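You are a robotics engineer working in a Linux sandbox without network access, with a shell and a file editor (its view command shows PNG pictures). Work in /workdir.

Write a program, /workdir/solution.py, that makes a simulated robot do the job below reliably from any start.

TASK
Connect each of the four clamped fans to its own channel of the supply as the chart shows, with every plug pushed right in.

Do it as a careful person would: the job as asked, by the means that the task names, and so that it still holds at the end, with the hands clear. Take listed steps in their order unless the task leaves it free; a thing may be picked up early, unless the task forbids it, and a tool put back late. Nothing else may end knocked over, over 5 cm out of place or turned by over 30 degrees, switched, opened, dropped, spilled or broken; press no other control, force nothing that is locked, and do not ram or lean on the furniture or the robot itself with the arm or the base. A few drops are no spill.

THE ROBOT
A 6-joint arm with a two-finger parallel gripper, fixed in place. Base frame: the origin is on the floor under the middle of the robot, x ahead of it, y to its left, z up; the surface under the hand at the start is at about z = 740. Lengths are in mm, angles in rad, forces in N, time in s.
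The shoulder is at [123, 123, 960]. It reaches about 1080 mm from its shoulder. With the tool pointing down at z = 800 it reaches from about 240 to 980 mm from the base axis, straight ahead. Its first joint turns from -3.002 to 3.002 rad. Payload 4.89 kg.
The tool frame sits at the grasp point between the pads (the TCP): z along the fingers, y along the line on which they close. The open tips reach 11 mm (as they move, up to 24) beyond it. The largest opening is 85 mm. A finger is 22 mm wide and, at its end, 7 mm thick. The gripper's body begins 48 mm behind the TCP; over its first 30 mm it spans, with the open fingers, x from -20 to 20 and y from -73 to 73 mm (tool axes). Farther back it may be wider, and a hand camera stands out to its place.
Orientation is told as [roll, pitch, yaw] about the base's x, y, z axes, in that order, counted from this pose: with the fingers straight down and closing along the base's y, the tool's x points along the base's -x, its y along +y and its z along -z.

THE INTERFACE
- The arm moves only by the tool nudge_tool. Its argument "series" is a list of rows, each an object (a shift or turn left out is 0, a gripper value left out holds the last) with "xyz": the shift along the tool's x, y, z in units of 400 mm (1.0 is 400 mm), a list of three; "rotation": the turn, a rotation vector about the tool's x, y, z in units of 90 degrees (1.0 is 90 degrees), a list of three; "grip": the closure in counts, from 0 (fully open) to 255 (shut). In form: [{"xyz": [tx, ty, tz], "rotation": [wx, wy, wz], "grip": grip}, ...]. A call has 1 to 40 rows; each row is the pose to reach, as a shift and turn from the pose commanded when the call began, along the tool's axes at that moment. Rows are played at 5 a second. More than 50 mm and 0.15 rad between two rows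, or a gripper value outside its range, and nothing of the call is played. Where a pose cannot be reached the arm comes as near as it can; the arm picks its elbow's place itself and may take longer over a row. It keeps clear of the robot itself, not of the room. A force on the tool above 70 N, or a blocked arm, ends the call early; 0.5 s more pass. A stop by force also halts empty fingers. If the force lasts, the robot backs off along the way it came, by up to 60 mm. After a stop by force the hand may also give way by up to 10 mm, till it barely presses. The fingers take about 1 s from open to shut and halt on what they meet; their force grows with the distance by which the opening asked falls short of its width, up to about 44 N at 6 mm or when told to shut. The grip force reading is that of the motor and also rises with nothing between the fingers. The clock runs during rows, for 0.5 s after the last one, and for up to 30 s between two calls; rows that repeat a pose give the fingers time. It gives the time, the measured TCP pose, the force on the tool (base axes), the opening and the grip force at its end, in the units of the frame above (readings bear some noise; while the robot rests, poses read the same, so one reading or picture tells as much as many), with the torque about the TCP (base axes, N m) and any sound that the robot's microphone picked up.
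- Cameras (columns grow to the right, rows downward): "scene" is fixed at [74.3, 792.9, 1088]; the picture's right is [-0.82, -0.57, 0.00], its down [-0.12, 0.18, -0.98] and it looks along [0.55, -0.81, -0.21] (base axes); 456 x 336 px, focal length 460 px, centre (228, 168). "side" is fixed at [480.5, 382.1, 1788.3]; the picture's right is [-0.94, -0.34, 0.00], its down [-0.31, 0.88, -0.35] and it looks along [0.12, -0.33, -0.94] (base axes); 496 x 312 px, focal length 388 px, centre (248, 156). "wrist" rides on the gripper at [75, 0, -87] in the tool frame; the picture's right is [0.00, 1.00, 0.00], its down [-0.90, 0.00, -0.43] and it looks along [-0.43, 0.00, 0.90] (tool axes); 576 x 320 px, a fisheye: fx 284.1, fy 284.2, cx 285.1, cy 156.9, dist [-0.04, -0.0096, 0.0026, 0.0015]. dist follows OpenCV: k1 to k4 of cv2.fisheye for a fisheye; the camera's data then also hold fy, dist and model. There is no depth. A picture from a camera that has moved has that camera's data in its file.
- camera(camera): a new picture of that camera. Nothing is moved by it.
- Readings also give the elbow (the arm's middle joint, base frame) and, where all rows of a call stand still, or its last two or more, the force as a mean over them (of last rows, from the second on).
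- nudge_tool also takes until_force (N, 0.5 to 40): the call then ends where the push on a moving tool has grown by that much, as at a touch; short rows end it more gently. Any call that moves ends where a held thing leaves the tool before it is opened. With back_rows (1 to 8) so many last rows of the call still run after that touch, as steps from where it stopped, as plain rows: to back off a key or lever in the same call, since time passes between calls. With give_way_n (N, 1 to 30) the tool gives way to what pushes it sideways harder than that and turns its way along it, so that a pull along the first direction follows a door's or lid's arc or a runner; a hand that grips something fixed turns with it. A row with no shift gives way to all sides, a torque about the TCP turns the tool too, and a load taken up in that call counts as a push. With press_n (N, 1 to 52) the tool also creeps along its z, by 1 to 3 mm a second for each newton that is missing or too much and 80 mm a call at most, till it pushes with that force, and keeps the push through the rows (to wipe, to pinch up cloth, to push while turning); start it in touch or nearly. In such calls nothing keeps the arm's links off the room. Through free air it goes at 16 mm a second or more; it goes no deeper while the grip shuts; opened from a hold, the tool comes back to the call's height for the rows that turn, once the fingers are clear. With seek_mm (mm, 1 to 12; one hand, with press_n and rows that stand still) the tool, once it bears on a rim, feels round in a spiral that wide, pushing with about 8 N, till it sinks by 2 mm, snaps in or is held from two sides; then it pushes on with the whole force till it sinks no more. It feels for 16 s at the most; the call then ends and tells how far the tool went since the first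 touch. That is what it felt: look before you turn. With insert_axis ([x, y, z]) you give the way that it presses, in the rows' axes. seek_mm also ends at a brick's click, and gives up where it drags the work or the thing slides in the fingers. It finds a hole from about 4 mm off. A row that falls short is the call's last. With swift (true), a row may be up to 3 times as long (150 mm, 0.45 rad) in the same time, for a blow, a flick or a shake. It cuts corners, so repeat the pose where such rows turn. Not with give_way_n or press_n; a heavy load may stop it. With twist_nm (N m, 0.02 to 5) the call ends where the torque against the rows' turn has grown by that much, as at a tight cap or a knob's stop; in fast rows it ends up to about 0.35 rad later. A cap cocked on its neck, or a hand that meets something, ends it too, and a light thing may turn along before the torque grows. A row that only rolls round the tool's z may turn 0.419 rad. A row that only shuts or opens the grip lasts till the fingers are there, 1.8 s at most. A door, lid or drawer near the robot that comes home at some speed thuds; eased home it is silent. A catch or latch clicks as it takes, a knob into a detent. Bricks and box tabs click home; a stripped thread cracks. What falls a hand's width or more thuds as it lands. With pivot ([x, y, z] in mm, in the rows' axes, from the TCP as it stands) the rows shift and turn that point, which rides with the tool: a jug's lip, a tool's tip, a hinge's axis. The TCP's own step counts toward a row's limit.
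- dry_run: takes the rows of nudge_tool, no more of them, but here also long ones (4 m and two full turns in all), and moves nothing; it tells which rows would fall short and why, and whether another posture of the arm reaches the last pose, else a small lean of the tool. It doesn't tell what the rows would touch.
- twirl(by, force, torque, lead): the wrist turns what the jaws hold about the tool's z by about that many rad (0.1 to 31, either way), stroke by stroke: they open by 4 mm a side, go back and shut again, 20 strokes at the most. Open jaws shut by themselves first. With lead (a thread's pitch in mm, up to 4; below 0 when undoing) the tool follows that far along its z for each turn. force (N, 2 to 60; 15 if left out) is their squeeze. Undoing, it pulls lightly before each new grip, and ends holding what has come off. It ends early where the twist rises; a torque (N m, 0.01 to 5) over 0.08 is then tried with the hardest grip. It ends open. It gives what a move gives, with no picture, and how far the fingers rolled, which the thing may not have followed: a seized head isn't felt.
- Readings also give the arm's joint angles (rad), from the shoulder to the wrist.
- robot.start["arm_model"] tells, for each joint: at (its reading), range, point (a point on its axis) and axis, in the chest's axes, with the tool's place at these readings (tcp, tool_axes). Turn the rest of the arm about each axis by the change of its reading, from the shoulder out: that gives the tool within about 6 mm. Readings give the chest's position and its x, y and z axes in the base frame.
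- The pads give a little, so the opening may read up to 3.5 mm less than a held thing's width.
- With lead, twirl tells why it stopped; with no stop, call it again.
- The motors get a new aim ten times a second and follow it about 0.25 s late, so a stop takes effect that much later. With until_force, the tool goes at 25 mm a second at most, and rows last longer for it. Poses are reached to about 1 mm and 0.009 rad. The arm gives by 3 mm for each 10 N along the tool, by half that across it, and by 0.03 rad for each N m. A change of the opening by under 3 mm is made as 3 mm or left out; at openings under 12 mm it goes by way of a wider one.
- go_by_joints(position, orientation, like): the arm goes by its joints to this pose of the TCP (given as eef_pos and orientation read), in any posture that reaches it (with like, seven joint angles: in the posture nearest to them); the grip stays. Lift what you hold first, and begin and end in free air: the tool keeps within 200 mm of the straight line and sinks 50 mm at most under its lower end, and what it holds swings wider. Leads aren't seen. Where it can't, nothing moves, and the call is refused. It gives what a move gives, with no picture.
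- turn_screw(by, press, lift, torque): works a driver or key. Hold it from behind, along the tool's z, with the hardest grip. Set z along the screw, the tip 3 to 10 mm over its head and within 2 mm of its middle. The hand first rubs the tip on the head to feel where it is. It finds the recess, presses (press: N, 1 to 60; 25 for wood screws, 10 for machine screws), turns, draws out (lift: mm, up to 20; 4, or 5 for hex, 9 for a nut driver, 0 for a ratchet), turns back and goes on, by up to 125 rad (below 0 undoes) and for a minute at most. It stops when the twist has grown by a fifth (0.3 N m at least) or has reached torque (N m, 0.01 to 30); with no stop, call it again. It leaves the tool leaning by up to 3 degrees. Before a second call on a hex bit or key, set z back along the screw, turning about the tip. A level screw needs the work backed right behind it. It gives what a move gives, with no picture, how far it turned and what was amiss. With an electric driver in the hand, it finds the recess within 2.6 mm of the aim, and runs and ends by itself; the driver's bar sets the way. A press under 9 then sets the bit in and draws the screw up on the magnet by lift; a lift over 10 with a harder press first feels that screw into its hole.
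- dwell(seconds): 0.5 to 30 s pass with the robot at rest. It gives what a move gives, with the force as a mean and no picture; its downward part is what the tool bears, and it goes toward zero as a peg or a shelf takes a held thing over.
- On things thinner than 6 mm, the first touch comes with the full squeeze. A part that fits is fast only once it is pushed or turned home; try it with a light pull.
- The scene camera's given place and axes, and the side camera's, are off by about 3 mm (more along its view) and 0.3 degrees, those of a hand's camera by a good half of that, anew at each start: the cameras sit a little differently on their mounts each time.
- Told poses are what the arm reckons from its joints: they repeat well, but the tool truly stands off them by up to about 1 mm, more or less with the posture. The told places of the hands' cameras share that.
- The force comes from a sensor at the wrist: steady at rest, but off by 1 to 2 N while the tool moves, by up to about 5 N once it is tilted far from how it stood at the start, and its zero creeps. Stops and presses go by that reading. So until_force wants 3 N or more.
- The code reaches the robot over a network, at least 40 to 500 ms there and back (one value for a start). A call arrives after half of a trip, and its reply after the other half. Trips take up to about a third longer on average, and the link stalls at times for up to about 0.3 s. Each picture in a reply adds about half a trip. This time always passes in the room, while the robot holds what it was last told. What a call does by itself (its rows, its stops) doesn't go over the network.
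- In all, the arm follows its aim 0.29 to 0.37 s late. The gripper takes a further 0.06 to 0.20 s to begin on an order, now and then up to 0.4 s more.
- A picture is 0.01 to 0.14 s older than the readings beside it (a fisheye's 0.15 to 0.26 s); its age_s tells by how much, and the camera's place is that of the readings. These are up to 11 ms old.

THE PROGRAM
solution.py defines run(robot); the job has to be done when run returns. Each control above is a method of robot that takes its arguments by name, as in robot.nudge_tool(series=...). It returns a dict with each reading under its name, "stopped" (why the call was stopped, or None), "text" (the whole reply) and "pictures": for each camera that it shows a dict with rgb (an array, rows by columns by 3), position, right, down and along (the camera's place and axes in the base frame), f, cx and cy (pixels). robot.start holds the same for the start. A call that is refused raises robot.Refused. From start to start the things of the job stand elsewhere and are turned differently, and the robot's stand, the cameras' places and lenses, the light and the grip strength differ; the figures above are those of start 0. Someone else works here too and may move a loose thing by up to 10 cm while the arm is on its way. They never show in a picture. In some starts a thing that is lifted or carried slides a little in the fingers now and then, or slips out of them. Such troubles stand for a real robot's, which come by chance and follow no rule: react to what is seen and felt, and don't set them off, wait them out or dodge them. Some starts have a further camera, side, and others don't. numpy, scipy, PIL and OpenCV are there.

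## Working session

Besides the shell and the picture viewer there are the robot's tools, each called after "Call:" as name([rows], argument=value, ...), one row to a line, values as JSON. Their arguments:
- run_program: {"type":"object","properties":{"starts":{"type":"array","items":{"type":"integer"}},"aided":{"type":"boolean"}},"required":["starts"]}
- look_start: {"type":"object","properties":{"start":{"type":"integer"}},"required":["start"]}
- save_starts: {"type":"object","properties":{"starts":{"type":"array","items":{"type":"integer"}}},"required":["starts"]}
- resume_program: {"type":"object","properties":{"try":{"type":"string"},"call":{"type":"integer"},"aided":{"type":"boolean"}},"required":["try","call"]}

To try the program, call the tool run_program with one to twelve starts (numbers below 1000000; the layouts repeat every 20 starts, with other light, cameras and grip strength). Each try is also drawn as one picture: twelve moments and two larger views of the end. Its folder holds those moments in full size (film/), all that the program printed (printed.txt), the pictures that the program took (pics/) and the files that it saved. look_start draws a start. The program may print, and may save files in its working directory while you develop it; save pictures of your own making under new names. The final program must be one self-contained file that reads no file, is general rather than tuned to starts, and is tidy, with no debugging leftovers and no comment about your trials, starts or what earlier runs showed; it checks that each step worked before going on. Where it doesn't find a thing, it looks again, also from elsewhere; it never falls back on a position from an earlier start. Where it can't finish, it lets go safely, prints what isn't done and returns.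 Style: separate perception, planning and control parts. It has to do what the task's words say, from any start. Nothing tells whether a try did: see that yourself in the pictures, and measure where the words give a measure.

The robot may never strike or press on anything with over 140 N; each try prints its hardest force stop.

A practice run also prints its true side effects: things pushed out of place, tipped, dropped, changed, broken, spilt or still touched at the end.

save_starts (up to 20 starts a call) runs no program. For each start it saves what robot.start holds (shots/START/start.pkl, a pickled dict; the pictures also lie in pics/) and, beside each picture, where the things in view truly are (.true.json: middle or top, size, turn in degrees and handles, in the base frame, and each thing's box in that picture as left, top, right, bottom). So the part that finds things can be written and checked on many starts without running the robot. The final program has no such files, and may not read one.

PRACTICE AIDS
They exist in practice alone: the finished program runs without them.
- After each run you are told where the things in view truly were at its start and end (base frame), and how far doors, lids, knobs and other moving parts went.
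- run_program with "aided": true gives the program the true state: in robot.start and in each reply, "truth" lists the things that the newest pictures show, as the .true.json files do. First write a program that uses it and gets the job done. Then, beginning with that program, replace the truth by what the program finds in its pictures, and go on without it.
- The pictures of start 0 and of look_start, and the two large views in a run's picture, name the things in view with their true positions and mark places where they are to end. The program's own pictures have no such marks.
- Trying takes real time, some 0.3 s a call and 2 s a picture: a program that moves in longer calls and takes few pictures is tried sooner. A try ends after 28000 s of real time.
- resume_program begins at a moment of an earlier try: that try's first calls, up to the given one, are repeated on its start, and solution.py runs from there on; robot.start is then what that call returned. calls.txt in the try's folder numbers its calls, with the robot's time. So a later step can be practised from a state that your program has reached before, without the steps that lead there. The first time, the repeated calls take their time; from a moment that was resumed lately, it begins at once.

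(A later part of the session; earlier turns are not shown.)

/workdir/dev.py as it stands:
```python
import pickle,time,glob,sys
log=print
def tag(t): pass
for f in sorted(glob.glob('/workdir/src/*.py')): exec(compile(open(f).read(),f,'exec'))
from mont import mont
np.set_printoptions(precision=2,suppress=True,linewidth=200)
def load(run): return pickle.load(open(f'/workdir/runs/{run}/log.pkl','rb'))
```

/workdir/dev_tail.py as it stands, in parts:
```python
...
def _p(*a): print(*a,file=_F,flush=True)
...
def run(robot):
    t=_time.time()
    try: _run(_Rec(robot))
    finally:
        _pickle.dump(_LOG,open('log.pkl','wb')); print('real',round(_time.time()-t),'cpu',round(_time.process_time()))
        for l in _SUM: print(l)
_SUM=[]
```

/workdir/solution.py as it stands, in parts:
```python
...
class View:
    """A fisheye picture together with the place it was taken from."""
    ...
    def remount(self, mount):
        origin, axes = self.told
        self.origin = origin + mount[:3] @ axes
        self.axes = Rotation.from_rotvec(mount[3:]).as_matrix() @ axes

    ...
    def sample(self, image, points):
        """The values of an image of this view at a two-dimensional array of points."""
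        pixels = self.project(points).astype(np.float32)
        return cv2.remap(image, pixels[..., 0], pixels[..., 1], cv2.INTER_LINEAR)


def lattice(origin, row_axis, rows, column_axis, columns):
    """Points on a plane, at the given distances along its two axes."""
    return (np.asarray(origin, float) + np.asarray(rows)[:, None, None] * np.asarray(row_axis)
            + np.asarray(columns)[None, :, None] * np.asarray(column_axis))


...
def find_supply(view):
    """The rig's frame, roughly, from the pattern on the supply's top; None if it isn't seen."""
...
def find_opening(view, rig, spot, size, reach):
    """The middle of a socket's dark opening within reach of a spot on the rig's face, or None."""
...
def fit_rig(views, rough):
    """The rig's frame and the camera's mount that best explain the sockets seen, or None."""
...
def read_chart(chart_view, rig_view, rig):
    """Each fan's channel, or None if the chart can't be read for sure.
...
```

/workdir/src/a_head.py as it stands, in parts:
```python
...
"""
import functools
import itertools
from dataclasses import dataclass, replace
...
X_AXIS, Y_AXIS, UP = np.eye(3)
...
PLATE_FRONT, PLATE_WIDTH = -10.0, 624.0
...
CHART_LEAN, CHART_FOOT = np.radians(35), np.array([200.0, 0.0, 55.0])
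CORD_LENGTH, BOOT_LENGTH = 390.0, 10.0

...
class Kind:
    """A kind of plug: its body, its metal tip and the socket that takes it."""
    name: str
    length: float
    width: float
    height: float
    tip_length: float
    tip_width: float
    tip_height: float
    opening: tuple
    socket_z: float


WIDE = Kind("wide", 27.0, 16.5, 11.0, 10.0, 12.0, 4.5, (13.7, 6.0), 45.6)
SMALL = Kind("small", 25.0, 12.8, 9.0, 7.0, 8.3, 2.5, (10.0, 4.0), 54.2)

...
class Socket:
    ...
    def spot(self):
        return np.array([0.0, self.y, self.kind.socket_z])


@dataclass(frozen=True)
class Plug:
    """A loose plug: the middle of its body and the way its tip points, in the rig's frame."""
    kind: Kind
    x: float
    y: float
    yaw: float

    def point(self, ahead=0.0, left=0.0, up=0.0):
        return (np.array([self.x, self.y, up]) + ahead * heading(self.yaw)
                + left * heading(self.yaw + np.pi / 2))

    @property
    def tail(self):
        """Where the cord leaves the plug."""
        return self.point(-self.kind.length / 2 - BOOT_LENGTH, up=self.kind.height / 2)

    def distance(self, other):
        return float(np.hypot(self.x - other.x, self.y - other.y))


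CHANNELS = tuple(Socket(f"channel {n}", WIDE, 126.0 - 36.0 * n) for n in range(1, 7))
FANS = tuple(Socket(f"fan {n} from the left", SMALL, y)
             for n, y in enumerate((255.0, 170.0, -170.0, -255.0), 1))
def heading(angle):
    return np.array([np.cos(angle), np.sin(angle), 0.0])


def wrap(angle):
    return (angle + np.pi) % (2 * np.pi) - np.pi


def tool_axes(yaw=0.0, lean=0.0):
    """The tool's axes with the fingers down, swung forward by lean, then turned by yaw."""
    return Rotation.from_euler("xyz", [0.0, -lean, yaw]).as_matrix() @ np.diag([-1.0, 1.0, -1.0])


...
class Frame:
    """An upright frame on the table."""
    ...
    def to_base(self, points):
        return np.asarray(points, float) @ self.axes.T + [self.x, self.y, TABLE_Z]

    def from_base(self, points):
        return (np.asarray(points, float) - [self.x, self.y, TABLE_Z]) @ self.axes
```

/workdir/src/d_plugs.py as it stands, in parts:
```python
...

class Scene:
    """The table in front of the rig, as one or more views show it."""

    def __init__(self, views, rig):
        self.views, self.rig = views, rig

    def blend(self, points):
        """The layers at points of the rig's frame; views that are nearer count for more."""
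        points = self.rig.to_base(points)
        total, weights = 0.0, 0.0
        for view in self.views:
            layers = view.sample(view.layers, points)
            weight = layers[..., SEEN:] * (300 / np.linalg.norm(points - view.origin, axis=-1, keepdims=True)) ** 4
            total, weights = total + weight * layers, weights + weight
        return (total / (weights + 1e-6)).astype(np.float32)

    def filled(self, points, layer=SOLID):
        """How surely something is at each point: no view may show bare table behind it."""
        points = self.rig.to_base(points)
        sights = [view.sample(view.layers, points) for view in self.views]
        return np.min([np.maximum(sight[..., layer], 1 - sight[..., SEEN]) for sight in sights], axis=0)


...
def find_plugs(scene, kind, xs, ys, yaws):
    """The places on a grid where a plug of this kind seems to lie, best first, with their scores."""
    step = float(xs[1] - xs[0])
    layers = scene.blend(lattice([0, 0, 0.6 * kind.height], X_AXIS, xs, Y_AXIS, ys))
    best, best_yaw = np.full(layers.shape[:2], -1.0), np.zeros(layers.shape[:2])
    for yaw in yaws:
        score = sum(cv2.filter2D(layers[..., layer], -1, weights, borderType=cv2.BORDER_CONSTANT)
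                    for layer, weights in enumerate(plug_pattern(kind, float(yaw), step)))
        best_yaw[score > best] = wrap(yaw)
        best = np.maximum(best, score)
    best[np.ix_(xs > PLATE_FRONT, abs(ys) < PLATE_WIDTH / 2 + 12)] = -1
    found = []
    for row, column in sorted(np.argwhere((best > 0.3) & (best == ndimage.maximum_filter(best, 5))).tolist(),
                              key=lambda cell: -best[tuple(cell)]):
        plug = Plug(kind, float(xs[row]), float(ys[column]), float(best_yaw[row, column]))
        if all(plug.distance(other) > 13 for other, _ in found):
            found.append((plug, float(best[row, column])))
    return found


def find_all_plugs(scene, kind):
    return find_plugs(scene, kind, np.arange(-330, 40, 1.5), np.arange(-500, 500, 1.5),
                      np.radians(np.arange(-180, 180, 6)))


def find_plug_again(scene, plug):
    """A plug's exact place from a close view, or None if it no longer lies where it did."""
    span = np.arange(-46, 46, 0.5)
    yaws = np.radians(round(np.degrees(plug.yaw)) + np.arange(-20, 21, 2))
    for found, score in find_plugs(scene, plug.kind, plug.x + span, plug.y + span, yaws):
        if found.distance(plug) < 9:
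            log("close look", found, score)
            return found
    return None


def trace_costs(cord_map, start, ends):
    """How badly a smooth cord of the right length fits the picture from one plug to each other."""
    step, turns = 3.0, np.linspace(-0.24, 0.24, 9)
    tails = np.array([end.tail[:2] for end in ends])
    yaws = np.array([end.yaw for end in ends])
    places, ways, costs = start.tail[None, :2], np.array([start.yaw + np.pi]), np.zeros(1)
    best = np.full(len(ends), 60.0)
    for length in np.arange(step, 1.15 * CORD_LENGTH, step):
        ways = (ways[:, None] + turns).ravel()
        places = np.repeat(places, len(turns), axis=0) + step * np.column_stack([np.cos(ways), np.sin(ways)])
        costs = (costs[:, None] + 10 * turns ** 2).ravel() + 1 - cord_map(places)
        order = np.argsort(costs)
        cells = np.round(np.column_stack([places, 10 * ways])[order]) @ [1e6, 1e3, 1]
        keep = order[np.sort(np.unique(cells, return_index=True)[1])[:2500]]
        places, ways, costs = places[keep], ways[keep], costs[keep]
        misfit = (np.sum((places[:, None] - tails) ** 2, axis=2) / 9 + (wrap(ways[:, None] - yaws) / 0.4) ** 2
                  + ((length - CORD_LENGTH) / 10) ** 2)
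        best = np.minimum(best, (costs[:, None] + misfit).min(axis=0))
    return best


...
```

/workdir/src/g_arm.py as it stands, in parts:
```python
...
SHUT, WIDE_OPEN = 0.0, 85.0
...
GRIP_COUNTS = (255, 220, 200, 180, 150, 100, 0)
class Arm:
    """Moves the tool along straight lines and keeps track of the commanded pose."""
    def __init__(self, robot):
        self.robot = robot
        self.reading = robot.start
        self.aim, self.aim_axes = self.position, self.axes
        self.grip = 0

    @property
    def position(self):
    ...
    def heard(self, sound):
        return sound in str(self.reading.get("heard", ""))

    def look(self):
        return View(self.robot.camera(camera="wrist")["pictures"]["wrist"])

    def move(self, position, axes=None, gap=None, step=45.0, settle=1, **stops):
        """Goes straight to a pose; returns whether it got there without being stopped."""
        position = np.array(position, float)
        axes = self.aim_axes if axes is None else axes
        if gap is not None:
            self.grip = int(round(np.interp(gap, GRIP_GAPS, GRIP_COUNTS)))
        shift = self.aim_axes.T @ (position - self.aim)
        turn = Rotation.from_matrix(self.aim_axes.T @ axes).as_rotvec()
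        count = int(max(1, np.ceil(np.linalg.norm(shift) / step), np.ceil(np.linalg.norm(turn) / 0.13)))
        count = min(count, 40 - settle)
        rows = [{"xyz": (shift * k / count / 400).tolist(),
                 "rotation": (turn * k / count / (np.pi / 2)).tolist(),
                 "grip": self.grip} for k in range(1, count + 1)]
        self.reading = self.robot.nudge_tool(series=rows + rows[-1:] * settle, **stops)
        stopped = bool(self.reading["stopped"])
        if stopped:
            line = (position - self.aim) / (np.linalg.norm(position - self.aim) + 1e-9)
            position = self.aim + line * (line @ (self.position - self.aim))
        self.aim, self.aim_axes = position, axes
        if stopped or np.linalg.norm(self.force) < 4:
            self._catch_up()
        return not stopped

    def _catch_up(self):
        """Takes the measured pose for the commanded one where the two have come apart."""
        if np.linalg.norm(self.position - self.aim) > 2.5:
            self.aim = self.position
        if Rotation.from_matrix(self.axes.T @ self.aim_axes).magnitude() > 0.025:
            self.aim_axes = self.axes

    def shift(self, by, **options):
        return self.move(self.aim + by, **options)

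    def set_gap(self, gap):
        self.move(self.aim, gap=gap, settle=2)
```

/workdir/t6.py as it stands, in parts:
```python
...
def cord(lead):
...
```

```bash
cd /workdir && python - <<'E'
p='/workdir/src/d_plugs.py'; s=open(p).read()
head=s[:s.index('def trace_costs')]
head=head.replace('''        return np.min([np.maximum(sight[..., layer], 1 - sight[..., SEEN]) for sight in sights], axis=0)
''','''        return np.min([np.maximum(sight[..., SOLID], 1 - sight[..., SEEN]) for sight in sights], axis=0)

    def clutter(self, points, floor=RAISED):
        """Over points on the table: whether something lies there, and whether a cord hangs above."""
        raised = [self.filled(points + z * UP) * (z >= floor) for z in np.arange(RAISED, 58, 2)]
        return self.filled(points + CORD_RADIUS * UP) > 0.6, np.max(raised, axis=0) > 0.6

    def holds_plug(self, socket):
        """Whether a cord comes out of the socket."""
        near = [self.filled(lattice(socket.tail + z * UP, X_AXIS, np.arange(-14.0, 1, 2), Y_AXIS, np.arange(-9.0, 10)))
                for z in np.arange(-8, 5, 2)]
        share = np.mean(np.max(near, axis=(0, 2)) > 0.6)
        if share < 1: log("holds", socket.name, share)
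        return share > 0.5

    @functools.cached_property
    def cord_map(self):
        """A function that tells for places on the table how well they lie on a cord."""
        corner = np.array([-450.0, -550.0])
        points = lattice([*corner, CORD_RADIUS], X_AXIS, np.arange(500.0), Y_AXIS, np.arange(1100.0))
        ridge = cv2.GaussianBlur(self.blend(points)[..., LIGHT], (0, 0), 1)
        ridge = ridge / np.maximum(ndimage.maximum_filter(ridge, 5), 0.4)
        return lambda places: ndimage.map_coordinates(ridge, (places - corner).T, order=1)
''').replace('def filled(self, points, layer=SOLID)','def filled(self, points)').replace('class Scene:','RAISED = 14.0\n\n\nclass Scene:').replace('np.arange(-330, 40, 1.5)','np.arange(-310, 40, 1.5)')
open(p,'w').write(head+'''def follow_cord(scene, plug, limit):
    """Smooth paths along the cords from a plug's tail, step by step.

    Yields the length so far and the paths' ends, directions and costs, best first.
    """
    step, turns = 3.0, np.linspace(-0.24, 0.24, 9)
    places, ways, costs = plug.tail[None, :2], np.array([plug.yaw + np.pi]), np.zeros(1)
    for length in np.arange(step, limit, step):
        ways = (ways[:, None] + turns).ravel()
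        places = np.repeat(places, len(turns), axis=0) + step * np.column_stack([np.cos(ways), np.sin(ways)])
        costs = (costs[:, None] + 10 * turns ** 2).ravel() + 1 - scene.cord_map(places)
        order = np.argsort(costs)
        cells = np.round(np.column_stack([places, 10 * ways])[order]) @ [1e6, 1e3, 1]
        keep = order[np.sort(np.unique(cells, return_index=True)[1])[:2500]]
        places, ways, costs = places[keep], ways[keep], costs[keep]
        yield length, places, ways, costs


def link_costs(scene, start, ends):
    """How badly a cord of the right length fits the pictures from one plug to each of the others."""
    tails, yaws = np.array([end.tail[:2] for end in ends]), np.array([end.yaw for end in ends])
    best = np.full(len(ends), 60.0)
    for length, places, ways, costs in follow_cord(scene, start, 1.15 * CORD_LENGTH):
        misfit = (np.sum((places[:, None] - tails) ** 2, axis=2) / 9 + (wrap(ways[:, None] - yaws) / 0.4) ** 2
                  + ((length - CORD_LENGTH) / 10) ** 2)
        best = np.minimum(best, (costs[:, None] + misfit).min(axis=0))
    return best


def find_leads(scene):
    """The loose leads as (wide plug, small plug), paired by their cords; None if that fails.

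    Where cords run together and leave two readings, the one with more alike leads is taken.
    """
    wides, smalls = (find_all_plugs(scene, kind)[:len(FANS)] for kind in (WIDE, SMALL))
    if min(len(wides), len(smalls)) < len(FANS):
        return None
    costs = np.array([link_costs(scene, wide, smalls) for wide in wides])

    def total(order):
        spans = [wide.distance(smalls[index]) for wide, index in zip(wides, order)]
        return costs[range(len(wides)), order].sum() + min(np.std(spans) / 3, 8)

    order = min(itertools.permutations(range(len(smalls))), key=total)
    log("pairs", order, costs[range(len(wides)), order], np.sort([total(o) for o in itertools.permutations(range(4))])[:2])
    if costs[range(len(wides)), order].max() > 40:
        return None
    return [[wide, smalls[index]] for wide, index in zip(wides, order)]


def match_plugs(known, found):
    """For each plug known from before, the one found now that it has become, or None."""
    lost = 2.6
    costs = np.full((len(known), len(found) + len(known)), lost)
    for (row, before), (column, now) in itertools.product(enumerate(known), enumerate(found)):
        costs[row, column] = 0.5 * np.log1p(before.distance(now) / 5) + 4 * max(0, 1.0 - now.score)
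    _, columns = optimize.linear_sum_assignment(costs)
    return [found[column] if column < len(found) else None for column in columns]


def find_tip(view, guess, forward, kind):
    """The end of a held plug's tip against the table, on the level of a guess; None if not clear."""
    step = 0.25
    along, across = np.arange(-16, 14, step), np.linspace(-0.3, 0.3, 7) * kind.tip_width
    strip = view.sample(view.layers, lattice(guess, forward, along, np.cross(UP, forward), across))
    solid = np.median(strip[..., SOLID], axis=1)
    run = int(2.5 / step)
    for index in range(run, len(along) - run):
        if solid[index] < 0.6 and solid[index:index + run].mean() < 0.35:
            return guess + along[index] * forward if solid[:index].mean() > 0.85 else None
    return None


def find_midline(view, position, axes):
    """How far along the tool's y the shut fingers show, seen against bare table."""
    across = np.arange(-16, 16.1, 0.2)
    points = lattice(position + axes @ [FINGER_WIDTH / 2, 0, FINGER_TIP], axes[:, 2], np.arange(-9.0, -4), axes[:, 1], across)
    profile = ndimage.gaussian_filter1d(np.median(view.sample(view.rgb[..., 0], points), axis=0), 2, order=1)
    return float(across[np.argmax(profile * (across < -3))] + across[np.argmin(profile * (across > 3))]) / 2
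''')
s=open(p).read()
s=s.replace('''        plug = Plug(kind, float(xs[row]), float(ys[column]), float(best_yaw[row, column]))
        if all(plug.distance(other) > 13 for other, _ in found):
            found.append((plug, float(best[row, column])))''','''        plug = Plug(kind, float(xs[row]), float(ys[column]), float(best_yaw[row, column]), float(best[row, column]))
        if all(plug.distance(other) > 13 for other in found):
            found.append(plug)''').replace("best first, with their scores.","best first.").replace("(best > 0.3)","(best > 0.55)")
s=s.replace('''    for found, score in find_plugs(scene, plug.kind, plug.x + span, plug.y + span, yaws):
        if found.distance(plug) < 9:
            log("close look", found, score)
            return found
    return None''','''    found = find_plugs(scene, plug.kind, plug.x + span, plug.y + span, yaws)
    return next((other for other in found if other.distance(plug) < 9), None)''')
open(p,'w').write(s)

p='/workdir/src/a_head.py'; s=open(p).read()
s=s.replace("CORD_LENGTH, BOOT_LENGTH = 390.0, 10.0","CORD_LENGTH, CORD_RADIUS, BOOT_LENGTH = 390.0, 1.8, 10.0\nFINGER_WIDTH, FINGER_TIP = 22.0, 24.0")
s=s.replace('''        return np.array([0.0, self.y, self.kind.socket_z])
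''','''        return np.array([0.0, self.y, self.kind.socket_z])

    @property
    def tail(self):
        """Where the cord leaves a plug that sits in this socket."""
        return self.spot - (self.kind.length + BOOT_LENGTH) * X_AXIS
''')
s=s.replace('''    yaw: float

    def point''','''    yaw: float
    score: float = 0.0

    def point''')
s=s.replace('''    """A loose plug: the middle of its body and the way its tip points, in the rig's frame."""''','''    """A loose plug in the rig's frame: its body's middle, the way it points, how clearly it showed."""''')
s=s.replace('''    def distance(self, other):''','''    def moved(self, ahead=0.0, left=0.0, turn=0.0):
        x, y, _ = self.point(ahead, left)
        return replace(self, x=float(x), y=float(y), yaw=self.yaw + turn)

    def distance(self, other):''')
s=s.replace('''    socket_z: float

''','''    socket_z: float

    def __repr__(self): return self.name  #DEV

''')
open(p,'w').write(s)
E
cat > src/e_plan.py <<'E'


# --------------------------------------------------------------------------------------
# Planning: which plug goes next, and how the fingers get to it
#
# A lead is a pair of ends, wide and small; an end is a loose Plug or the Socket it sits in.
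# A pose of the hand over the table is given as a Plug, too: the place and way of the fingers.
# --------------------------------------------------------------------------------------

GRASP_BACK, SIDE_ROOM = 2.5, 6.5
RIG_FRONT = np.array([[0.0, y, z] for y in np.arange(-280.0, 281, 5) for z in (50.0, 85.0 if abs(y) < 120 else 70.0)]
                     + [[PLATE_FRONT, y, 3.0] for y in np.arange(-310.0, 311, 5)])


def clearance(points, pose):
    """Each point's level distance from the hand and its camera, with the fingers on the table."""
    offset = points - pose.point()
    ahead, aside, height = offset @ heading(pose.yaw), offset @ heading(pose.yaw + np.pi / 2), points[:, 2]
    beyond = np.array([abs(ahead) - np.interp(height, [40, 45, 70], [11, 13, 15]),
                       abs(aside) - np.interp(height, [10, 38, 44, 85], [22, 27, 48, 65])])
    hand = np.linalg.norm(np.maximum(beyond, 0), axis=0) + np.minimum(beyond.max(axis=0), 0)
    return np.where(height > 65, np.minimum(hand, np.hypot(ahead + 85, aside) - 40), hand)


def risk(distance, spread):
    return 0.5 - 0.5 * np.tanh(distance / spread)


def bump_risk(pose, ends):
    """The risk that the hand meets the rig or a plug that sits in it."""
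    bodies = [end.spot + [-back, side, 5] for end in ends if isinstance(end, Socket)
              for back in (5, 15, end.kind.length + 3) for side in (-8, 8)]
    return float(risk(clearance(np.vstack([RIG_FRONT, *bodies]), pose).min() - 2, 3))


@functools.cache
def grasp_pose(plug):
    """Where the fingers take a plug. Near the rig they come askew and turn it as they shut."""
    poses = [plug.moved(-GRASP_BACK, turn=turn) for turn in np.linspace(-0.45, 0.45, 7)]
    return min(poses, key=lambda pose: bump_risk(pose, ()) + (pose.yaw - plug.yaw) ** 2)


def swung(plug, socket):
    """A loose plug as its stiff cord will turn it, once the other end sits in the socket."""
    span = plug.y - socket.y
    return replace(plug, yaw=float(np.sign(span) * min(abs(span) - 130, 250) / 200))


@functools.cache
def cord_course(lead):
    """Points on the cord of a lead with a seated end, and their distances along it from a socket."""
    first, last = (end.tail for end in lead)
    out, back = (X_AXIS if isinstance(end, Socket) else heading(end.yaw) for end in lead)
    t = np.linspace(0, 1, 60)[:, None]
    for reach in np.arange(20, 300, 8):
        points = ((1 - t) ** 3 * first + 3 * (1 - t) ** 2 * t * (first - reach * out)
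                  + 3 * (1 - t) * t ** 2 * (last - reach * back) + t ** 3 * last)
        run = np.append(0, np.cumsum(np.linalg.norm(np.diff(points, axis=0), axis=1)))
        if run[-1] > CORD_LENGTH - 10:
            break
    runs = run, run[-1] - run
    points[:, 2] = np.max([end.tail[2] * np.cos(np.minimum(far / 150, 1) * np.pi / 2)
                           for end, far in zip(lead, runs)], axis=0)
    return points, np.min([far for end, far in zip(lead, runs) if isinstance(end, Socket)], axis=0)


@functools.cache
def hindrance(plug, lead):
    """How much a lead's seated plugs and their arching cord are in the way of taking a plug."""
    if not any(isinstance(end, Socket) for end in lead):
        return 0.0
    points, far = cord_course(lead)
    weight = np.where(points[:, 2] > 8, 1.0, 0.6) * (far < (200 if plug in lead else 280))
    pose = grasp_pose(plug)
    return float(np.max(weight * risk(clearance(points, pose), 3.5 + 0.07 * far))) + bump_risk(pose, lead)


def carry_cost(plug, other, socket):
    """Short ways are better, and such as neither drag the other end nor put a loop in the cord."""
    dragged = max(0.0, abs(socket.y - other.y) - 300) / 100 if isinstance(other, Plug) else 0.0
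    return abs(socket.y - plug.y) / 2000 + dragged + 0.15 * ((plug.y - other.y) * (socket.y - other.y) < 0)


def plan_next(leads, chart, handicaps):
    """The first step of the order of work that keeps cords best off the plugs still to be taken.

    handicaps gives the plugs that may be taken now, each with an extra cost for doing so.
    A step is (the lead's index, the end's index, the socket).
    """
    links = [(channel, fan) for fan, channel in chart.items()]

    def steps(state):
        used = set(itertools.chain(*state))
        unused = [link for link in links if used.isdisjoint(link)]
        for (index, lead), side in itertools.product(enumerate(state), (0, 1)):
            plug, other = lead[side], lead[1 - side]
            if isinstance(plug, Socket):
                continue
            taking = sum(hindrance(plug, each) for each in state) + 3 * (grasp_pose(plug).yaw - plug.yaw) ** 2
            for link in [link for link in links if other in link] or unused:
                socket = link[side]
                ends = socket, swung(other, socket) if isinstance(other, Plug) else other
                after = state[:index] + (ends[::-1] if side else ends,) + state[index + 1:]
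                yield taking + carry_cost(plug, other, socket) + rest(after), plug, (index, side, socket)

    @functools.cache
    def rest(state):
        return min((cost for cost, _, _ in steps(state)), default=0.0)

    options = [(cost + handicaps[plug], step) for cost, plug, step in steps(tuple(map(tuple, leads))) if plug in handicaps]
    log("plan", [(round(c, 2), s[0], s[1], s[2].y) for c, s in sorted(options, key=lambda o: o[0])[:4]])
    return min(options, key=lambda option: option[0])[1]


def plan_landings(scene, plug, ends):
    """Where the open fingers may come down to reach a plug, as (cost, ahead, left), best first.

    From a landing beside the plug they slide over to it, and so push cords out of the way.
    """
    pose, side = grasp_pose(plug), plug.kind.width / 2
    along, across = np.arange(-66.0, 67, 1.5), np.arange(-81.0, 82, 1.5)
    points = lattice(pose.point(), heading(pose.yaw), along, heading(pose.yaw + np.pi / 2), across)
    lengthwise = (points - plug.point()) @ heading(plug.yaw)
    aside = abs((points - plug.point()) @ heading(plug.yaw + np.pi / 2))
    on_body = abs(lengthwise) < plug.kind.length / 2 + 14
    own = np.where(on_body, side + 3, np.where(lengthwise < 0, 7, 0)) - aside
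    low, raised = scene.clutter(points, floor=np.where(own > 0, 8 + 2.5 * own, 0))
    low &= own <= 0

    def share(cells, ahead, left, margin):
        inside = cells[np.ix_(abs(along - ahead) < FINGER_WIDTH / 2 + margin,
                              abs(across - left) < side + SIDE_ROOM + 7 + margin)]
        return min(1.0, inside.sum() / 20)

    landings = []
    for ahead, left in [(0, 0), (18, 0), (32, 0), (48, 0), (-18, 0), (-32, 0), (-48, 0),
                        (0, 15), (0, 30), (0, 48), (0, -15), (0, -30), (0, -48)]:
        detour = 0.0 if ahead == left == 0 else 0.1 + abs(ahead) / 600 + 0.03 * (ahead < 0) + abs(left) / 300
        landings.append((detour + share(raised, ahead, left, 3) + 0.3 * share(low, ahead, 0, 1)
                         + 2 * bump_risk(pose.moved(ahead, left), ends), ahead, left))
    return sorted(landings)


def plan_pinch(scene, plug, ends):
    """A pose on a plug's cord where the fingers have room to take it instead of the plug."""
    options = []
    for length, places, ways, _ in itertools.islice(follow_cord(scene, plug, 130), 5, None, 3):
        pose = Plug(plug.kind, *map(float, places[0]), float(wrap(ways[0] + np.pi)))
        hand = pose if abs(pose.yaw) < np.pi / 2 else replace(pose, yaw=float(wrap(pose.yaw + np.pi)))
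        across = np.arange(-21.0, 22, 1.5)
        low, raised = scene.clutter(lattice(pose.point(), heading(pose.yaw), np.arange(-13.0, 14, 1.5),
                                            heading(pose.yaw + np.pi / 2), across))
        options.append((2 * bump_risk(hand, ends) + min(1, raised.sum() / 20)
                        + 0.5 * min(1, low[:, abs(across) > 6].sum() / 20) + length / 300, pose, hand))
    log("pinch", [round(o[0], 2) for o in options])
    return min(options, key=lambda option: option[0])[1:]


def plan_free_spot(scene, near, other=None):
    """A clear place on the table close to a point, within the cord's reach of the other end."""
    xs, ys = np.arange(-280.0, -50, 2), np.arange(-400.0, 401, 2)
    points = lattice(np.zeros(3), X_AXIS, xs, Y_AXIS, ys)
    low, raised = scene.clutter(points)
    room = ndimage.distance_transform_edt(~(low | raised), sampling=2)
    cost = np.maximum(0, 45 - room) + np.linalg.norm((points - near)[..., :2], axis=2) / 15
    cost += 100 * ((points[..., 0] < -225) | (points[..., 0] > -90))
    if other is not None:
        cost += np.maximum(0, np.linalg.norm(points - other.tail, axis=2) - 0.7 * CORD_LENGTH)
    return points[np.unravel_index(np.argmin(cost), cost.shape)]
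E
cat > src/h_job.py <<'E'


# --------------------------------------------------------------------------------------
# Control: the job
# --------------------------------------------------------------------------------------

LOOKOUTS = ((720, 0, 1100), (650, 200, 1150), (650, -200, 1150), (850, 0, 1150), (520, 0, 1150))
# Places to look from, in the rig's frame: x, y, z of the tool, its yaw and its lean.
CHART_LOOK = (-40, 0, 260, 0.0, 0.9)
SOCKET_LOOKS = ((-50, 0, 150, 0.0, 0.6), (-50, 212, 130, 0.0, 0.6), (-10, 100, 160, -0.4, 0.3),
                (-10, -100, 160, 0.4, 0.3), (-50, -212, 130, 0.0, 0.6))
TABLE_LOOKS = ((-45, -170, 300, 0.0, -0.25), (-255, -170, 343, 0.0, -0.05),
               (-255, 170, 343, 0.0, -0.05), (-45, 170, 300, 0.0, -0.25))
OTHER_ANGLES = ((0, 0, 0), (-15, 40, 25), (10, -45, 15), (-30, -15, 40))

CARRY_HEIGHT, CLEAR_HEIGHT = 68.0, 104.0
TOUCH_FORCE, PUSH_FORCE = 4.0, 26.0
AIM_OFFSETS = ((0, 0), (0, 0), (0, 1.6), (0, -1.6), (1.5, 0), (-1.5, 0))
MOST_ROUNDS = 45


class Unfinished(Exception):
    """The job can't go on."""


class Job:
    def __init__(self, robot):
        self.arm = Arm(robot)
        self.rig = self.chart = self.scene = None
        self.leads, self.unseen = [], set()
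        self.misses = collections.Counter()
        self.table_level, self.midline = FINGER_TIP, 0.0

    def work(self):
        self.read_rig()
        self.sort_leads()
        self.feel_table()
        pressed = False
        for _ in range(MOST_ROUNDS):
            self.survey()
            if any(isinstance(end, Plug) for end in self.ends):
                self.connect_one()
                pressed = False
            elif not pressed:
                pressed = self.press_all_home()
            else:
                return
        raise Unfinished("too many attempts")

    @property
    def ends(self):
        return list(itertools.chain(*self.leads))

    def open_fans(self):
        return [fan.name for fan in FANS if [(self.chart or {}).get(fan), fan] not in self.leads]

    # ---- moving in the rig's frame ----

    def go(self, pose, height, **options):
        """Takes the fingers to a pose, with their tips at a height over the table."""
        return self.arm.move(self.rig.to_base(pose.point(up=self.table_level + height)),
                             tool_axes(self.rig.yaw + pose.yaw), **options)

    @property
    def place(self):
        """The fingertips' place in the rig's frame."""
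        return self.rig.from_base(self.arm.position) - self.table_level * UP

    def rise(self, height=CLEAR_HEIGHT):
        if self.place[2] < height - 3:
            self.arm.shift((height - self.place[2]) * UP, step=25)

    def look_from(self, looks, offset):
        views = []
        for x, y, z, yaw, lean in looks:
            self.arm.move(self.rig.to_base(np.add([x, y, z], offset)), tool_axes(self.rig.yaw + yaw, lean), gap=WIDE_OPEN)
            views.append(self.arm.look())
        return views

    # ---- finding out how things stand ----

    def read_rig(self):
        """Finds the supply, measures the sockets and reads the chart."""
        tag("rig")
        for lookout, offset in zip(LOOKOUTS, itertools.cycle(OTHER_ANGLES)):
            self.arm.move(lookout, tool_axes(0, 0.35), gap=WIDE_OPEN)
            self.rig = find_supply(self.arm.look())
            if self.rig is None:
                continue
            chart_view, *socket_views = self.look_from((CHART_LOOK,) + SOCKET_LOOKS, offset)
            fit = fit_rig(socket_views, self.rig)
            if fit is not None:
                self.rig, self.arm.mount = fit
                chart_view.remount(self.arm.mount)
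                self.chart = read_chart(chart_view, socket_views[0], self.rig)
                if self.chart is not None:
                    return
        raise Unfinished("the supply, the fans or the chart could not be made out")

    def sort_leads(self):
        """Finds the plugs and which two belong to each lead."""
        tag("survey")
        for offset in OTHER_ANGLES:
            self.scene = Scene(self.look_from(TABLE_LOOKS, offset), self.rig)
            self.leads = find_leads(self.scene) or []
            if self.leads:
                return
        raise Unfinished("the four leads could not be made out")

    def feel_table(self):
        """Touches a bare spot with shut fingers, to learn their height and their line in the picture."""
        tag("feel")
        x, y, _ = plan_free_spot(self.scene, -140 * X_AXIS)
        spot = Plug(SMALL, x, y, 0.0)
        self.go(spot, 40, gap=SHUT)
        self.go(spot, 8, step=5, until_force=TOUCH_FORCE)
        self.midline = float(np.clip(find_midline(self.arm.look(), self.arm.position, self.arm.axes), -3, 3))
        if not self.go(spot, -5, step=1.5, until_force=TOUCH_FORCE) and abs(self.place[2]) < 2.5:
            self.table_level += self.place[2]
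        log("table", self.table_level, "midline", self.midline)
        self.rise()

    def survey(self):
        """Looks over the table and brings the ends of the leads up to date."""
        tag("survey")
        for offset in OTHER_ANGLES:
            self.scene = Scene(self.look_from(TABLE_LOOKS, offset), self.rig)
            self.unseen = set()
            for side, kind in enumerate((WIDE, SMALL)):
                loose = [lead for lead in self.leads
                         if isinstance(lead[side], Plug) or not self.scene.holds_plug(lead[side])]
                if not loose:
                    continue
                known = [lead[side] if isinstance(lead[side], Plug) else fallen_from(lead[side]) for lead in loose]
                for lead, plug in zip(loose, match_plugs(known, find_all_plugs(self.scene, kind))):
                    if plug is not None:
                        lead[side] = plug
                    elif isinstance(lead[side], Plug):
                        self.unseen.add(lead[side])
            log("leads", " | ".join(" ".join(f"[{e.y:.0f}]" if isinstance(e, Socket) else f"({e.x:.0f},{e.y:.0f},{np.degrees(e.yaw):.0f};{e.score:.2f})" for e in lead) for lead in self.leads), self.unseen)
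            if not self.unseen:
                return
        if all(isinstance(end, Socket) or end in self.unseen for end in self.ends):
            raise Unfinished("a plug is nowhere to be seen")

    # ---- one plug ----

    def connect_one(self):
        """Takes the plug that should go next and plugs it in, or else brings it to a better place."""
        handicaps = {plug: 0.5 * plan_landings(self.scene, plug, self.ends)[0][0] + 0.1 * self.misses[index, side]
                     for index, lead in enumerate(self.leads) for side, plug in enumerate(lead)
                     if isinstance(plug, Plug) and plug not in self.unseen}
        index, side, socket = plan_next(self.leads, self.chart, handicaps)
        lead, misses = self.leads[index], self.misses[index, side]
        plug = self.look_closely(lead[side])
        if plug is None:
            note("moved")
            self.misses[index, side] += 0.25
            return
        self.misses[index, side] += 1
        other = lead[1 - side]
        landings = plan_landings(self.scene, plug, self.ends)
        log("take", plug, "to", socket.name, "turn", round(grasp_pose(plug).yaw - plug.yaw, 2), "bump", round(bump_risk(grasp_pose(plug), self.ends), 2), [(round(c, 2), a, l) for c, a, l in landings[:4]])
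        note(f"{plug.kind.name[0]}{socket.y:.0f}")
        if bump_risk(grasp_pose(plug), self.ends) > 0.6 and int(misses) % 3 != 2 or int(misses) % 4 == 3:
            lead[side] = self.haul(plug, other)
        elif self.take(plug, *landings[0 if int(misses) % 4 < 2 else 1][1:], high=int(misses) % 2 == 1):
            lead[side] = socket if self.insert(socket) else self.put_aside(plug.kind, other)
        self.rise()

    def look_closely(self, plug):
        tag("hover")
        self.go(plug.moved(25), CLEAR_HEIGHT, gap=plug.kind.width + 2 * SIDE_ROOM)
        view = self.arm.look()
        self.scene = Scene(self.scene.views + [view], self.rig)
        return find_plug_again(Scene([view], self.rig), plug)

    def holds(self, kind):
        return abs(self.arm.gap - kind.width) < 1.8

    def lower(self, pose, height):
        """Brings the fingers straight down, gently; tells whether they got about that low."""
        if self.go(pose, height + 10, step=5, until_force=TOUCH_FORCE) \
                and self.go(pose, height, step=2, until_force=TOUCH_FORCE):
            return True
        log("stopped at", self.place)
        self.arm.shift(1.0 * UP)
        return self.place[2] < height + 4.5

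    def take(self, plug, ahead, left, high):
        """Grips a plug by its sides. high: with the fingertips above cords that lie beside it."""
        pose, height = grasp_pose(plug), 4.0 if high else 1.0
        landing = pose.moved(ahead, left)
        if ahead or left: note(f"land{ahead},{left}")
        self.go(landing, CLEAR_HEIGHT - 10)
        if left:
            self.lower(landing, WIDE.height + 2)
            self.go(pose, self.place[2], step=5, until_force=2 * TOUCH_FORCE)
            landing = pose
        if not self.lower(landing, height):
            note("BLOCKED")
            return False
        if ahead:
            self.go(pose, self.place[2], step=5, until_force=2 * TOUCH_FORCE)
        self.arm.set_gap(SHUT)
        if not self.holds(plug.kind):
            note(f"GAP{self.arm.gap:.1f}")
            self.arm.set_gap(plug.kind.width + 2 * SIDE_ROOM)
        return self.holds(plug.kind)

    def see_tip(self, kind, guess):
        """The held plug's tip in the tool's frame as the picture shows it, or None.

        The guess gives the level on which it is looked for.
        """
        view, position, axes = self.arm.look(), self.arm.position, self.arm.axes
        found = find_tip(view, position + axes @ guess + kind.tip_height / 2 * UP, -axes[:, 0], kind)
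        return None if found is None else (axes.T @ (found - kind.tip_height / 2 * UP - position), axes.T @ (found - view.origin))

    def bring_tip(self, tip, target, **options):
        """Moves the tool so that the held plug's tip comes to a point of the rig's frame."""
        return self.arm.move(self.rig.to_base(target) - self.arm.axes @ tip, **options)

    def insert(self, socket):
        """Carries the plug just gripped to a socket and pushes it home; tells whether it went in."""
        kind = socket.kind
        tag("held")
        tip = np.array([-GRASP_BACK - kind.length / 2 - kind.tip_length, self.midline,
                        self.table_level + self.place[2] - kind.height / 2])
        seen = self.see_tip(kind, tip)
        tip = tip if seen is None else seen[0]
        log("tip", tip, seen is None, "height", self.place[2])
        self.rise(CARRY_HEIGHT)
        for attempt, offset in enumerate(AIM_OFFSETS):
            self.go(Plug(kind, -108.0, socket.y, 0.0), CARRY_HEIGHT, step=20)
            if not self.holds(kind):
                note("LOST")
                return False
            tag("stage")
            seen = self.see_tip(kind, tip)
            if seen is not None:
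                point, ray = seen
                tip = point + ray * (tip[0] - point[0]) / ray[0]
                tip[1] = self.midline
            log("tip", tip, seen is None)
            if not FINGER_TIP - 14 < tip[2] < FINGER_TIP + 5:
                note("ASKEW")
                return False
            depth = self.push_in(socket, tip, np.array([0.0, *offset]))
            if depth is None:
                note("LOST")
                return False
            if self.arm.heard("snap") or depth > kind.tip_length - 2:
                note(f"ok{depth:.1f}" + ("" if self.arm.heard("snap") else "NOSNAP"))
                self.let_go_seated(kind)
                return True
            note(f"MISS{depth:.1f}")
            if depth < 1.5:
                tip[0] += depth
            self.arm.shift(-18 * heading(self.rig.yaw), step=5)
        return False

    def push_in(self, socket, tip, offset):
        """Lines the tip up with a socket and pushes; gives how deep it went, or None if it is lost."""
        tag("pre")
        target = socket.spot + offset + 0.3 * UP
        self.bring_tip(tip, target - 15 * X_AXIS, step=15, settle=2)
        if not self.holds(socket.kind):
            return None
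        opening = find_opening(self.arm.look(), self.rig, socket.spot, socket.kind.opening, (3, 4))
        if opening is not None:
            target[1] = self.rig.from_base(opening)[1] + offset[1]
        self.bring_tip(tip, target - 5 * X_AXIS, step=4, until_force=TOUCH_FORCE)
        log("aim", None if opening is None else self.rig.from_base(opening) - socket.spot, "err", self.rig.from_base(self.arm.position + self.arm.axes @ tip) - target)
        self.bring_tip(tip, target + (socket.kind.tip_length + 10) * X_AXIS, step=1, until_force=PUSH_FORCE)
        return self.rig.from_base(self.arm.position + self.arm.axes @ tip)[0] if self.holds(socket.kind) else None

    def let_go_seated(self, kind):
        self.arm.move(self.arm.position - 0.3 * heading(self.rig.yaw))
        self.arm.set_gap(kind.width + 10)

    def put_aside(self, kind, other):
        """Lays what the fingers hold on a clear spot; gives the plug as it is then expected to lie."""
        x, y, _ = self.place
        spot = Plug(kind, float(x), float(y), 0.0)
        if self.arm.gap > 1.5:
            x, y, _ = plan_free_spot(self.scene, self.place, other)
            spot = Plug(kind, float(x), float(y), 0.0)
            self.rise(CARRY_HEIGHT)
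            self.go(spot, CARRY_HEIGHT, step=20)
            self.lower(spot, 2.0)
        self.arm.set_gap(kind.width + 2 * SIDE_ROOM)
        return spot

    def haul(self, plug, other):
        """Draws a plug that the hand can't get at to a clear spot by its cord."""
        note("HAUL")
        pose, hand = plan_pinch(self.scene, plug, self.ends)
        self.go(hand, CLEAR_HEIGHT - 10, gap=18)
        if not self.lower(hand, 0.3):
            return plug
        self.arm.set_gap(SHUT)
        tag("pinch"); self.arm.look()  #DEV
        log("pinched", self.arm.gap)
        if self.arm.gap < 3 * CORD_RADIUS:
            x, y, _ = plan_free_spot(self.scene, plug.point() - 90 * X_AXIS, other)
            spot = replace(plug, x=float(x), y=float(y), yaw=0.0)
            end = spot.moved(-plug.distance(pose), turn=float(wrap(hand.yaw - pose.yaw)))
            self.go(replace(hand, x=hand.x - 45), 8, step=10)
            self.rise(CARRY_HEIGHT)
            self.go(end, CARRY_HEIGHT, step=20)
            self.lower(end, 2.0)
            plug = spot
        self.arm.set_gap(18)
        return plug

    # ---- the last check ----

    def press_all_home(self):
        """Takes each seated plug once more and pushes it, in case later work has eased it out."""
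        all_there = True
        for socket in sorted(self.ends, key=lambda end: -end.y):
            kind = socket.kind
            pose, height = Plug(kind, -kind.length / 2 - GRASP_BACK - 1, socket.y - self.midline, 0.0), socket.spot[2] - kind.height / 2
            self.go(pose, CLEAR_HEIGHT - 15, gap=kind.width + (12 if kind is WIDE else 24))
            if self.lower(pose, height):
                self.arm.set_gap(SHUT)
            if self.holds(kind):
                self.arm.shift(13 * heading(self.rig.yaw), step=1.5, until_force=PUSH_FORCE)
                log("pressed", socket.name, self.place)
                if self.arm.heard("snap"): note("RESNAP")
                self.let_go_seated(kind)
            else:
                note(f"EMPTY{self.arm.gap:.1f}")
                lead = next(lead for lead in self.leads if socket in lead)
                lead[lead.index(socket)] = fallen_from(socket)
                all_there = False
                self.arm.set_gap(kind.width + 12)
            self.rise(CLEAR_HEIGHT - 15)
        self.rise()
        return all_there

    def stand_clear(self):
        """Puts down whatever is held and lifts the hand away."""
        if self.scene is not None and self.place[2] < CLEAR_HEIGHT:
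            if self.arm.grip == GRIP_COUNTS[0]:
                self.put_aside(WIDE, None)
            self.rise(2 * CLEAR_HEIGHT)


def fallen_from(socket):
    return Plug(socket.kind, -25.0, socket.y, 0.0)


def run(robot):
    job = Job(robot)
    try:
        job.work()
        print("All four fans are connected as the chart shows.")
    except (Unfinished, robot.Refused) as trouble:
        job.stand_clear()
        print(f"Not done: {trouble}. Not connected: {', '.join(job.open_fans()) or 'none'}.")
E
python - <<'E'
p='/workdir/src/g_arm.py'; s=open(p).read()
s=s.replace("        self.grip = 0\n","        self.grip = 0\n        self.mount = np.zeros(6)\n").replace('["pictures"]["wrist"])','["pictures"]["wrist"], self.mount)')
s=s.replace('''        if stopped or np.linalg.norm(self.force) < 4:
            self._catch_up()''','''        if stopped or np.linalg.norm(self.force) < 4:
            self._catch_up(0.0 if stopped else np.interp(np.linalg.norm(shift), [4, 8, 30], [0, 0.5, 1]))''')
s=s.replace('''    def _catch_up(self):
        """Takes the measured pose for the commanded one where the two have come apart."""
        if np.linalg.norm(self.position - self.aim) > 2.5:
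            self.aim = self.position
''','''    def _catch_up(self, share):
        """Moves the reckoned pose toward the measured one, so that the next move makes up the error."""
        error = self.position - self.aim
        self.aim = self.aim + error * (1.0 if np.linalg.norm(error) > 2.5 else share)
''')
open(p,'w').write(s)
p='/workdir/src/a_head.py'; s=open(p).read()
s=s.replace("import functools\n","import collections\nimport functools\n"); open(p,'w').write(s)
p='/workdir/dev_tail.py'; s=open(p).read()
s=s.replace("def tag(t)","_NOTES=[]\ndef note(t): _NOTES.append(t); _p('    NOTE',t)\ndef tag(t)").replace("        for l in _SUM: print(l)","        print(' '.join(_NOTES))\n        for l in _SUM: print(l)")
open(p,'w').write(s)
p='/workdir/dev.py'; s=open(p).read()
s=s.replace("def tag(t): pass","def tag(t): pass\nnote=print"); open(p,'w').write(s)
E
cat src/*.py dev_tail.py > solution.py; cat > t10.py <<'E'
exec(open('dev.py').read())
rigs=pickle.load(open('rigs.pkl','rb'))
chart=dict(zip(FANS,[CHANNELS[i] for i in (2,0,1,4)]))
for s in (12,18):
    L=load(f'008_start{s}'); rig=Frame(*rigs[s][:3]); sc=Scene([View(l['pic'],rigs[s][3]) for l in L[7:11]],rig)
    t=time.time(); leads=find_leads(sc); print(time.time()-t)
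    ends=list(itertools.chain(*leads)); H={}
    for p in ends:
        l=plan_landings(sc,p,ends); H[p]=l[0][0]/2; print(p.kind,round(p.x),round(p.y),[(round(c,2),a,b) for c,a,b in l[:3]])
    print(time.time()-t); print(plan_next(leads,chart,H)); print(time.time()-t); print(plan_free_spot(sc,-140*X_AXIS)); print(plan_pinch(sc,ends[0],ends)); print(time.time()-t)
E
python t10.py
```

```text
pairs (1, 0, 2, 3) [11.47 11.48 11.13 10.13] [44.54 55.64]
5.97612452507019
wide -58 -38 [(np.float64(0.0), 0, 0), (np.float64(0.15), 0, -15), (np.float64(0.16), -18, 0)]
small -103 -108 [(np.float64(0.15), 32, 0), (np.float64(0.18), 48, 0), (np.float64(0.18), -32, 0)]
wide -48 62 [(np.float64(0.0), 0, 0), (np.float64(0.15), 0, 15), (np.float64(0.16), 0, -15)]
small -74 144 [(np.float64(0.16), 32, 0), (np.float64(0.18), -32, 0), (np.float64(0.2), 0, 30)]
wide -142 82 [(np.float64(0.0), 0, 0), (np.float64(0.15), 0, 15), (np.float64(0.16), -18, 0)]
small -176 160 [(np.float64(0.15), 32, 0), (np.float64(0.18), 48, 0), (np.float64(0.18), -32, 0)]
wide -198 -92 [(np.float64(0.0), 0, 0), (np.float64(0.15), 18, 0), (np.float64(0.15), 0, -15)]
small -158 -166 [(np.float64(0.15), 32, 0), (np.float64(0.18), 48, 0), (np.float64(0.18), -32, 0)]
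6.38215446472168
plan [(np.float64(0.5), 1, 0, 18.0), (np.float64(0.58), 3, 1, -255.0), (np.float64(0.59), 0, 1, -170.0), (np.float64(0.6), 3, 1, -170.0)]
(1, 0, Socket(name='channel 3', kind=wide, y=18.0))
6.8236846923828125
[-162.  -24.    0.]
pinch [np.float64(0.06), np.float64(0.09), np.float64(0.37), np.float64(1.15), np.float64(1.18), np.float64(1.16), np.float64(0.64), np.float64(1.02), np.float64(1.27), np.float64(1.33), np.float64(1.26), np.float64(1.12), np.float64(1.12)]
(Plug(kind=wide, x=-94.36640863371194, y=-18.042451244344385, yaw=-0.46359877559829954, score=0.0), Plug(kind=wide, x=-94.36640863371194, y=-18.042451244344385, yaw=-0.46359877559829954, score=0.0))
7.244636058807373
pairs (3, 2, 0, 1) [10.71 10.55 10.29 10.96] [42.87 60.73]
5.880240201950073
wide -152 156 [(np.float64(0.13), 18, 0), (np.float64(0.15), 32, 0), (np.float64(0.2), 0, 0)]
small -166 236 [(np.float64(0.15), 32, 0), (np.float64(0.18), 48, 0), (np.float64(0.5), 0, 30)]
wide -128 -178 [(np.float64(0.05), 0, 0), (np.float64(0.15), 32, 0), (np.float64(0.18), 48, 0)]
small -158 -257 [(np.float64(0.15), 32, 0), (np.float64(0.18), 48, 0), (np.float64(0.18), -32, 0)]
wide -115 -44 [(np.float64(0.0), 0, 0), (np.float64(0.13), 18, 0), (np.float64(0.15), 0, -15)]
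small -84 -120 [(np.float64(0.15), 32, 0), (np.float64(0.2), 0, 30), (np.float64(0.2), 0, -30)]
wide -94 92 [(np.float64(0.16), -18, 0), (np.float64(0.18), 48, 0), (np.float64(0.18), -32, 0)]
small -61 169 [(np.float64(0.18), -32, 0), (np.float64(0.2), 0, 30), (np.float64(0.21), -48, 0)]
6.293121337890625
plan [(np.float64(0.23), 2, 0, 54.0), (np.float64(0.28), 0, 0, 18.0), (np.float64(0.29), 1, 1, -255.0), (np.float64(0.3), 0, 1, 255.0)]
(2, 0, Socket(name='channel 2', kind=wide, y=54.0))
6.72222900390625
[-142.    2.    0.]
pinch [np.float64(1.26), np.float64(1.59), np.float64(1.52), np.float64(1.65), np.float64(1.68), np.float64(1.71), np.float64(1.19), np.float64(0.27), np.float64(0.3), np.float64(0.33), np.float64(0.36), np.float64(0.39), np.float64(0.42)]
(Plug(kind=wide, x=-253.5119723999277, y=129.06695718018975, yaw=0.32943951023931994, score=0.0), Plug(kind=wide, x=-253.5119723999277, y=129.06695718018975, yaw=0.32943951023931994, score=0.0))
7.148546934127808
```

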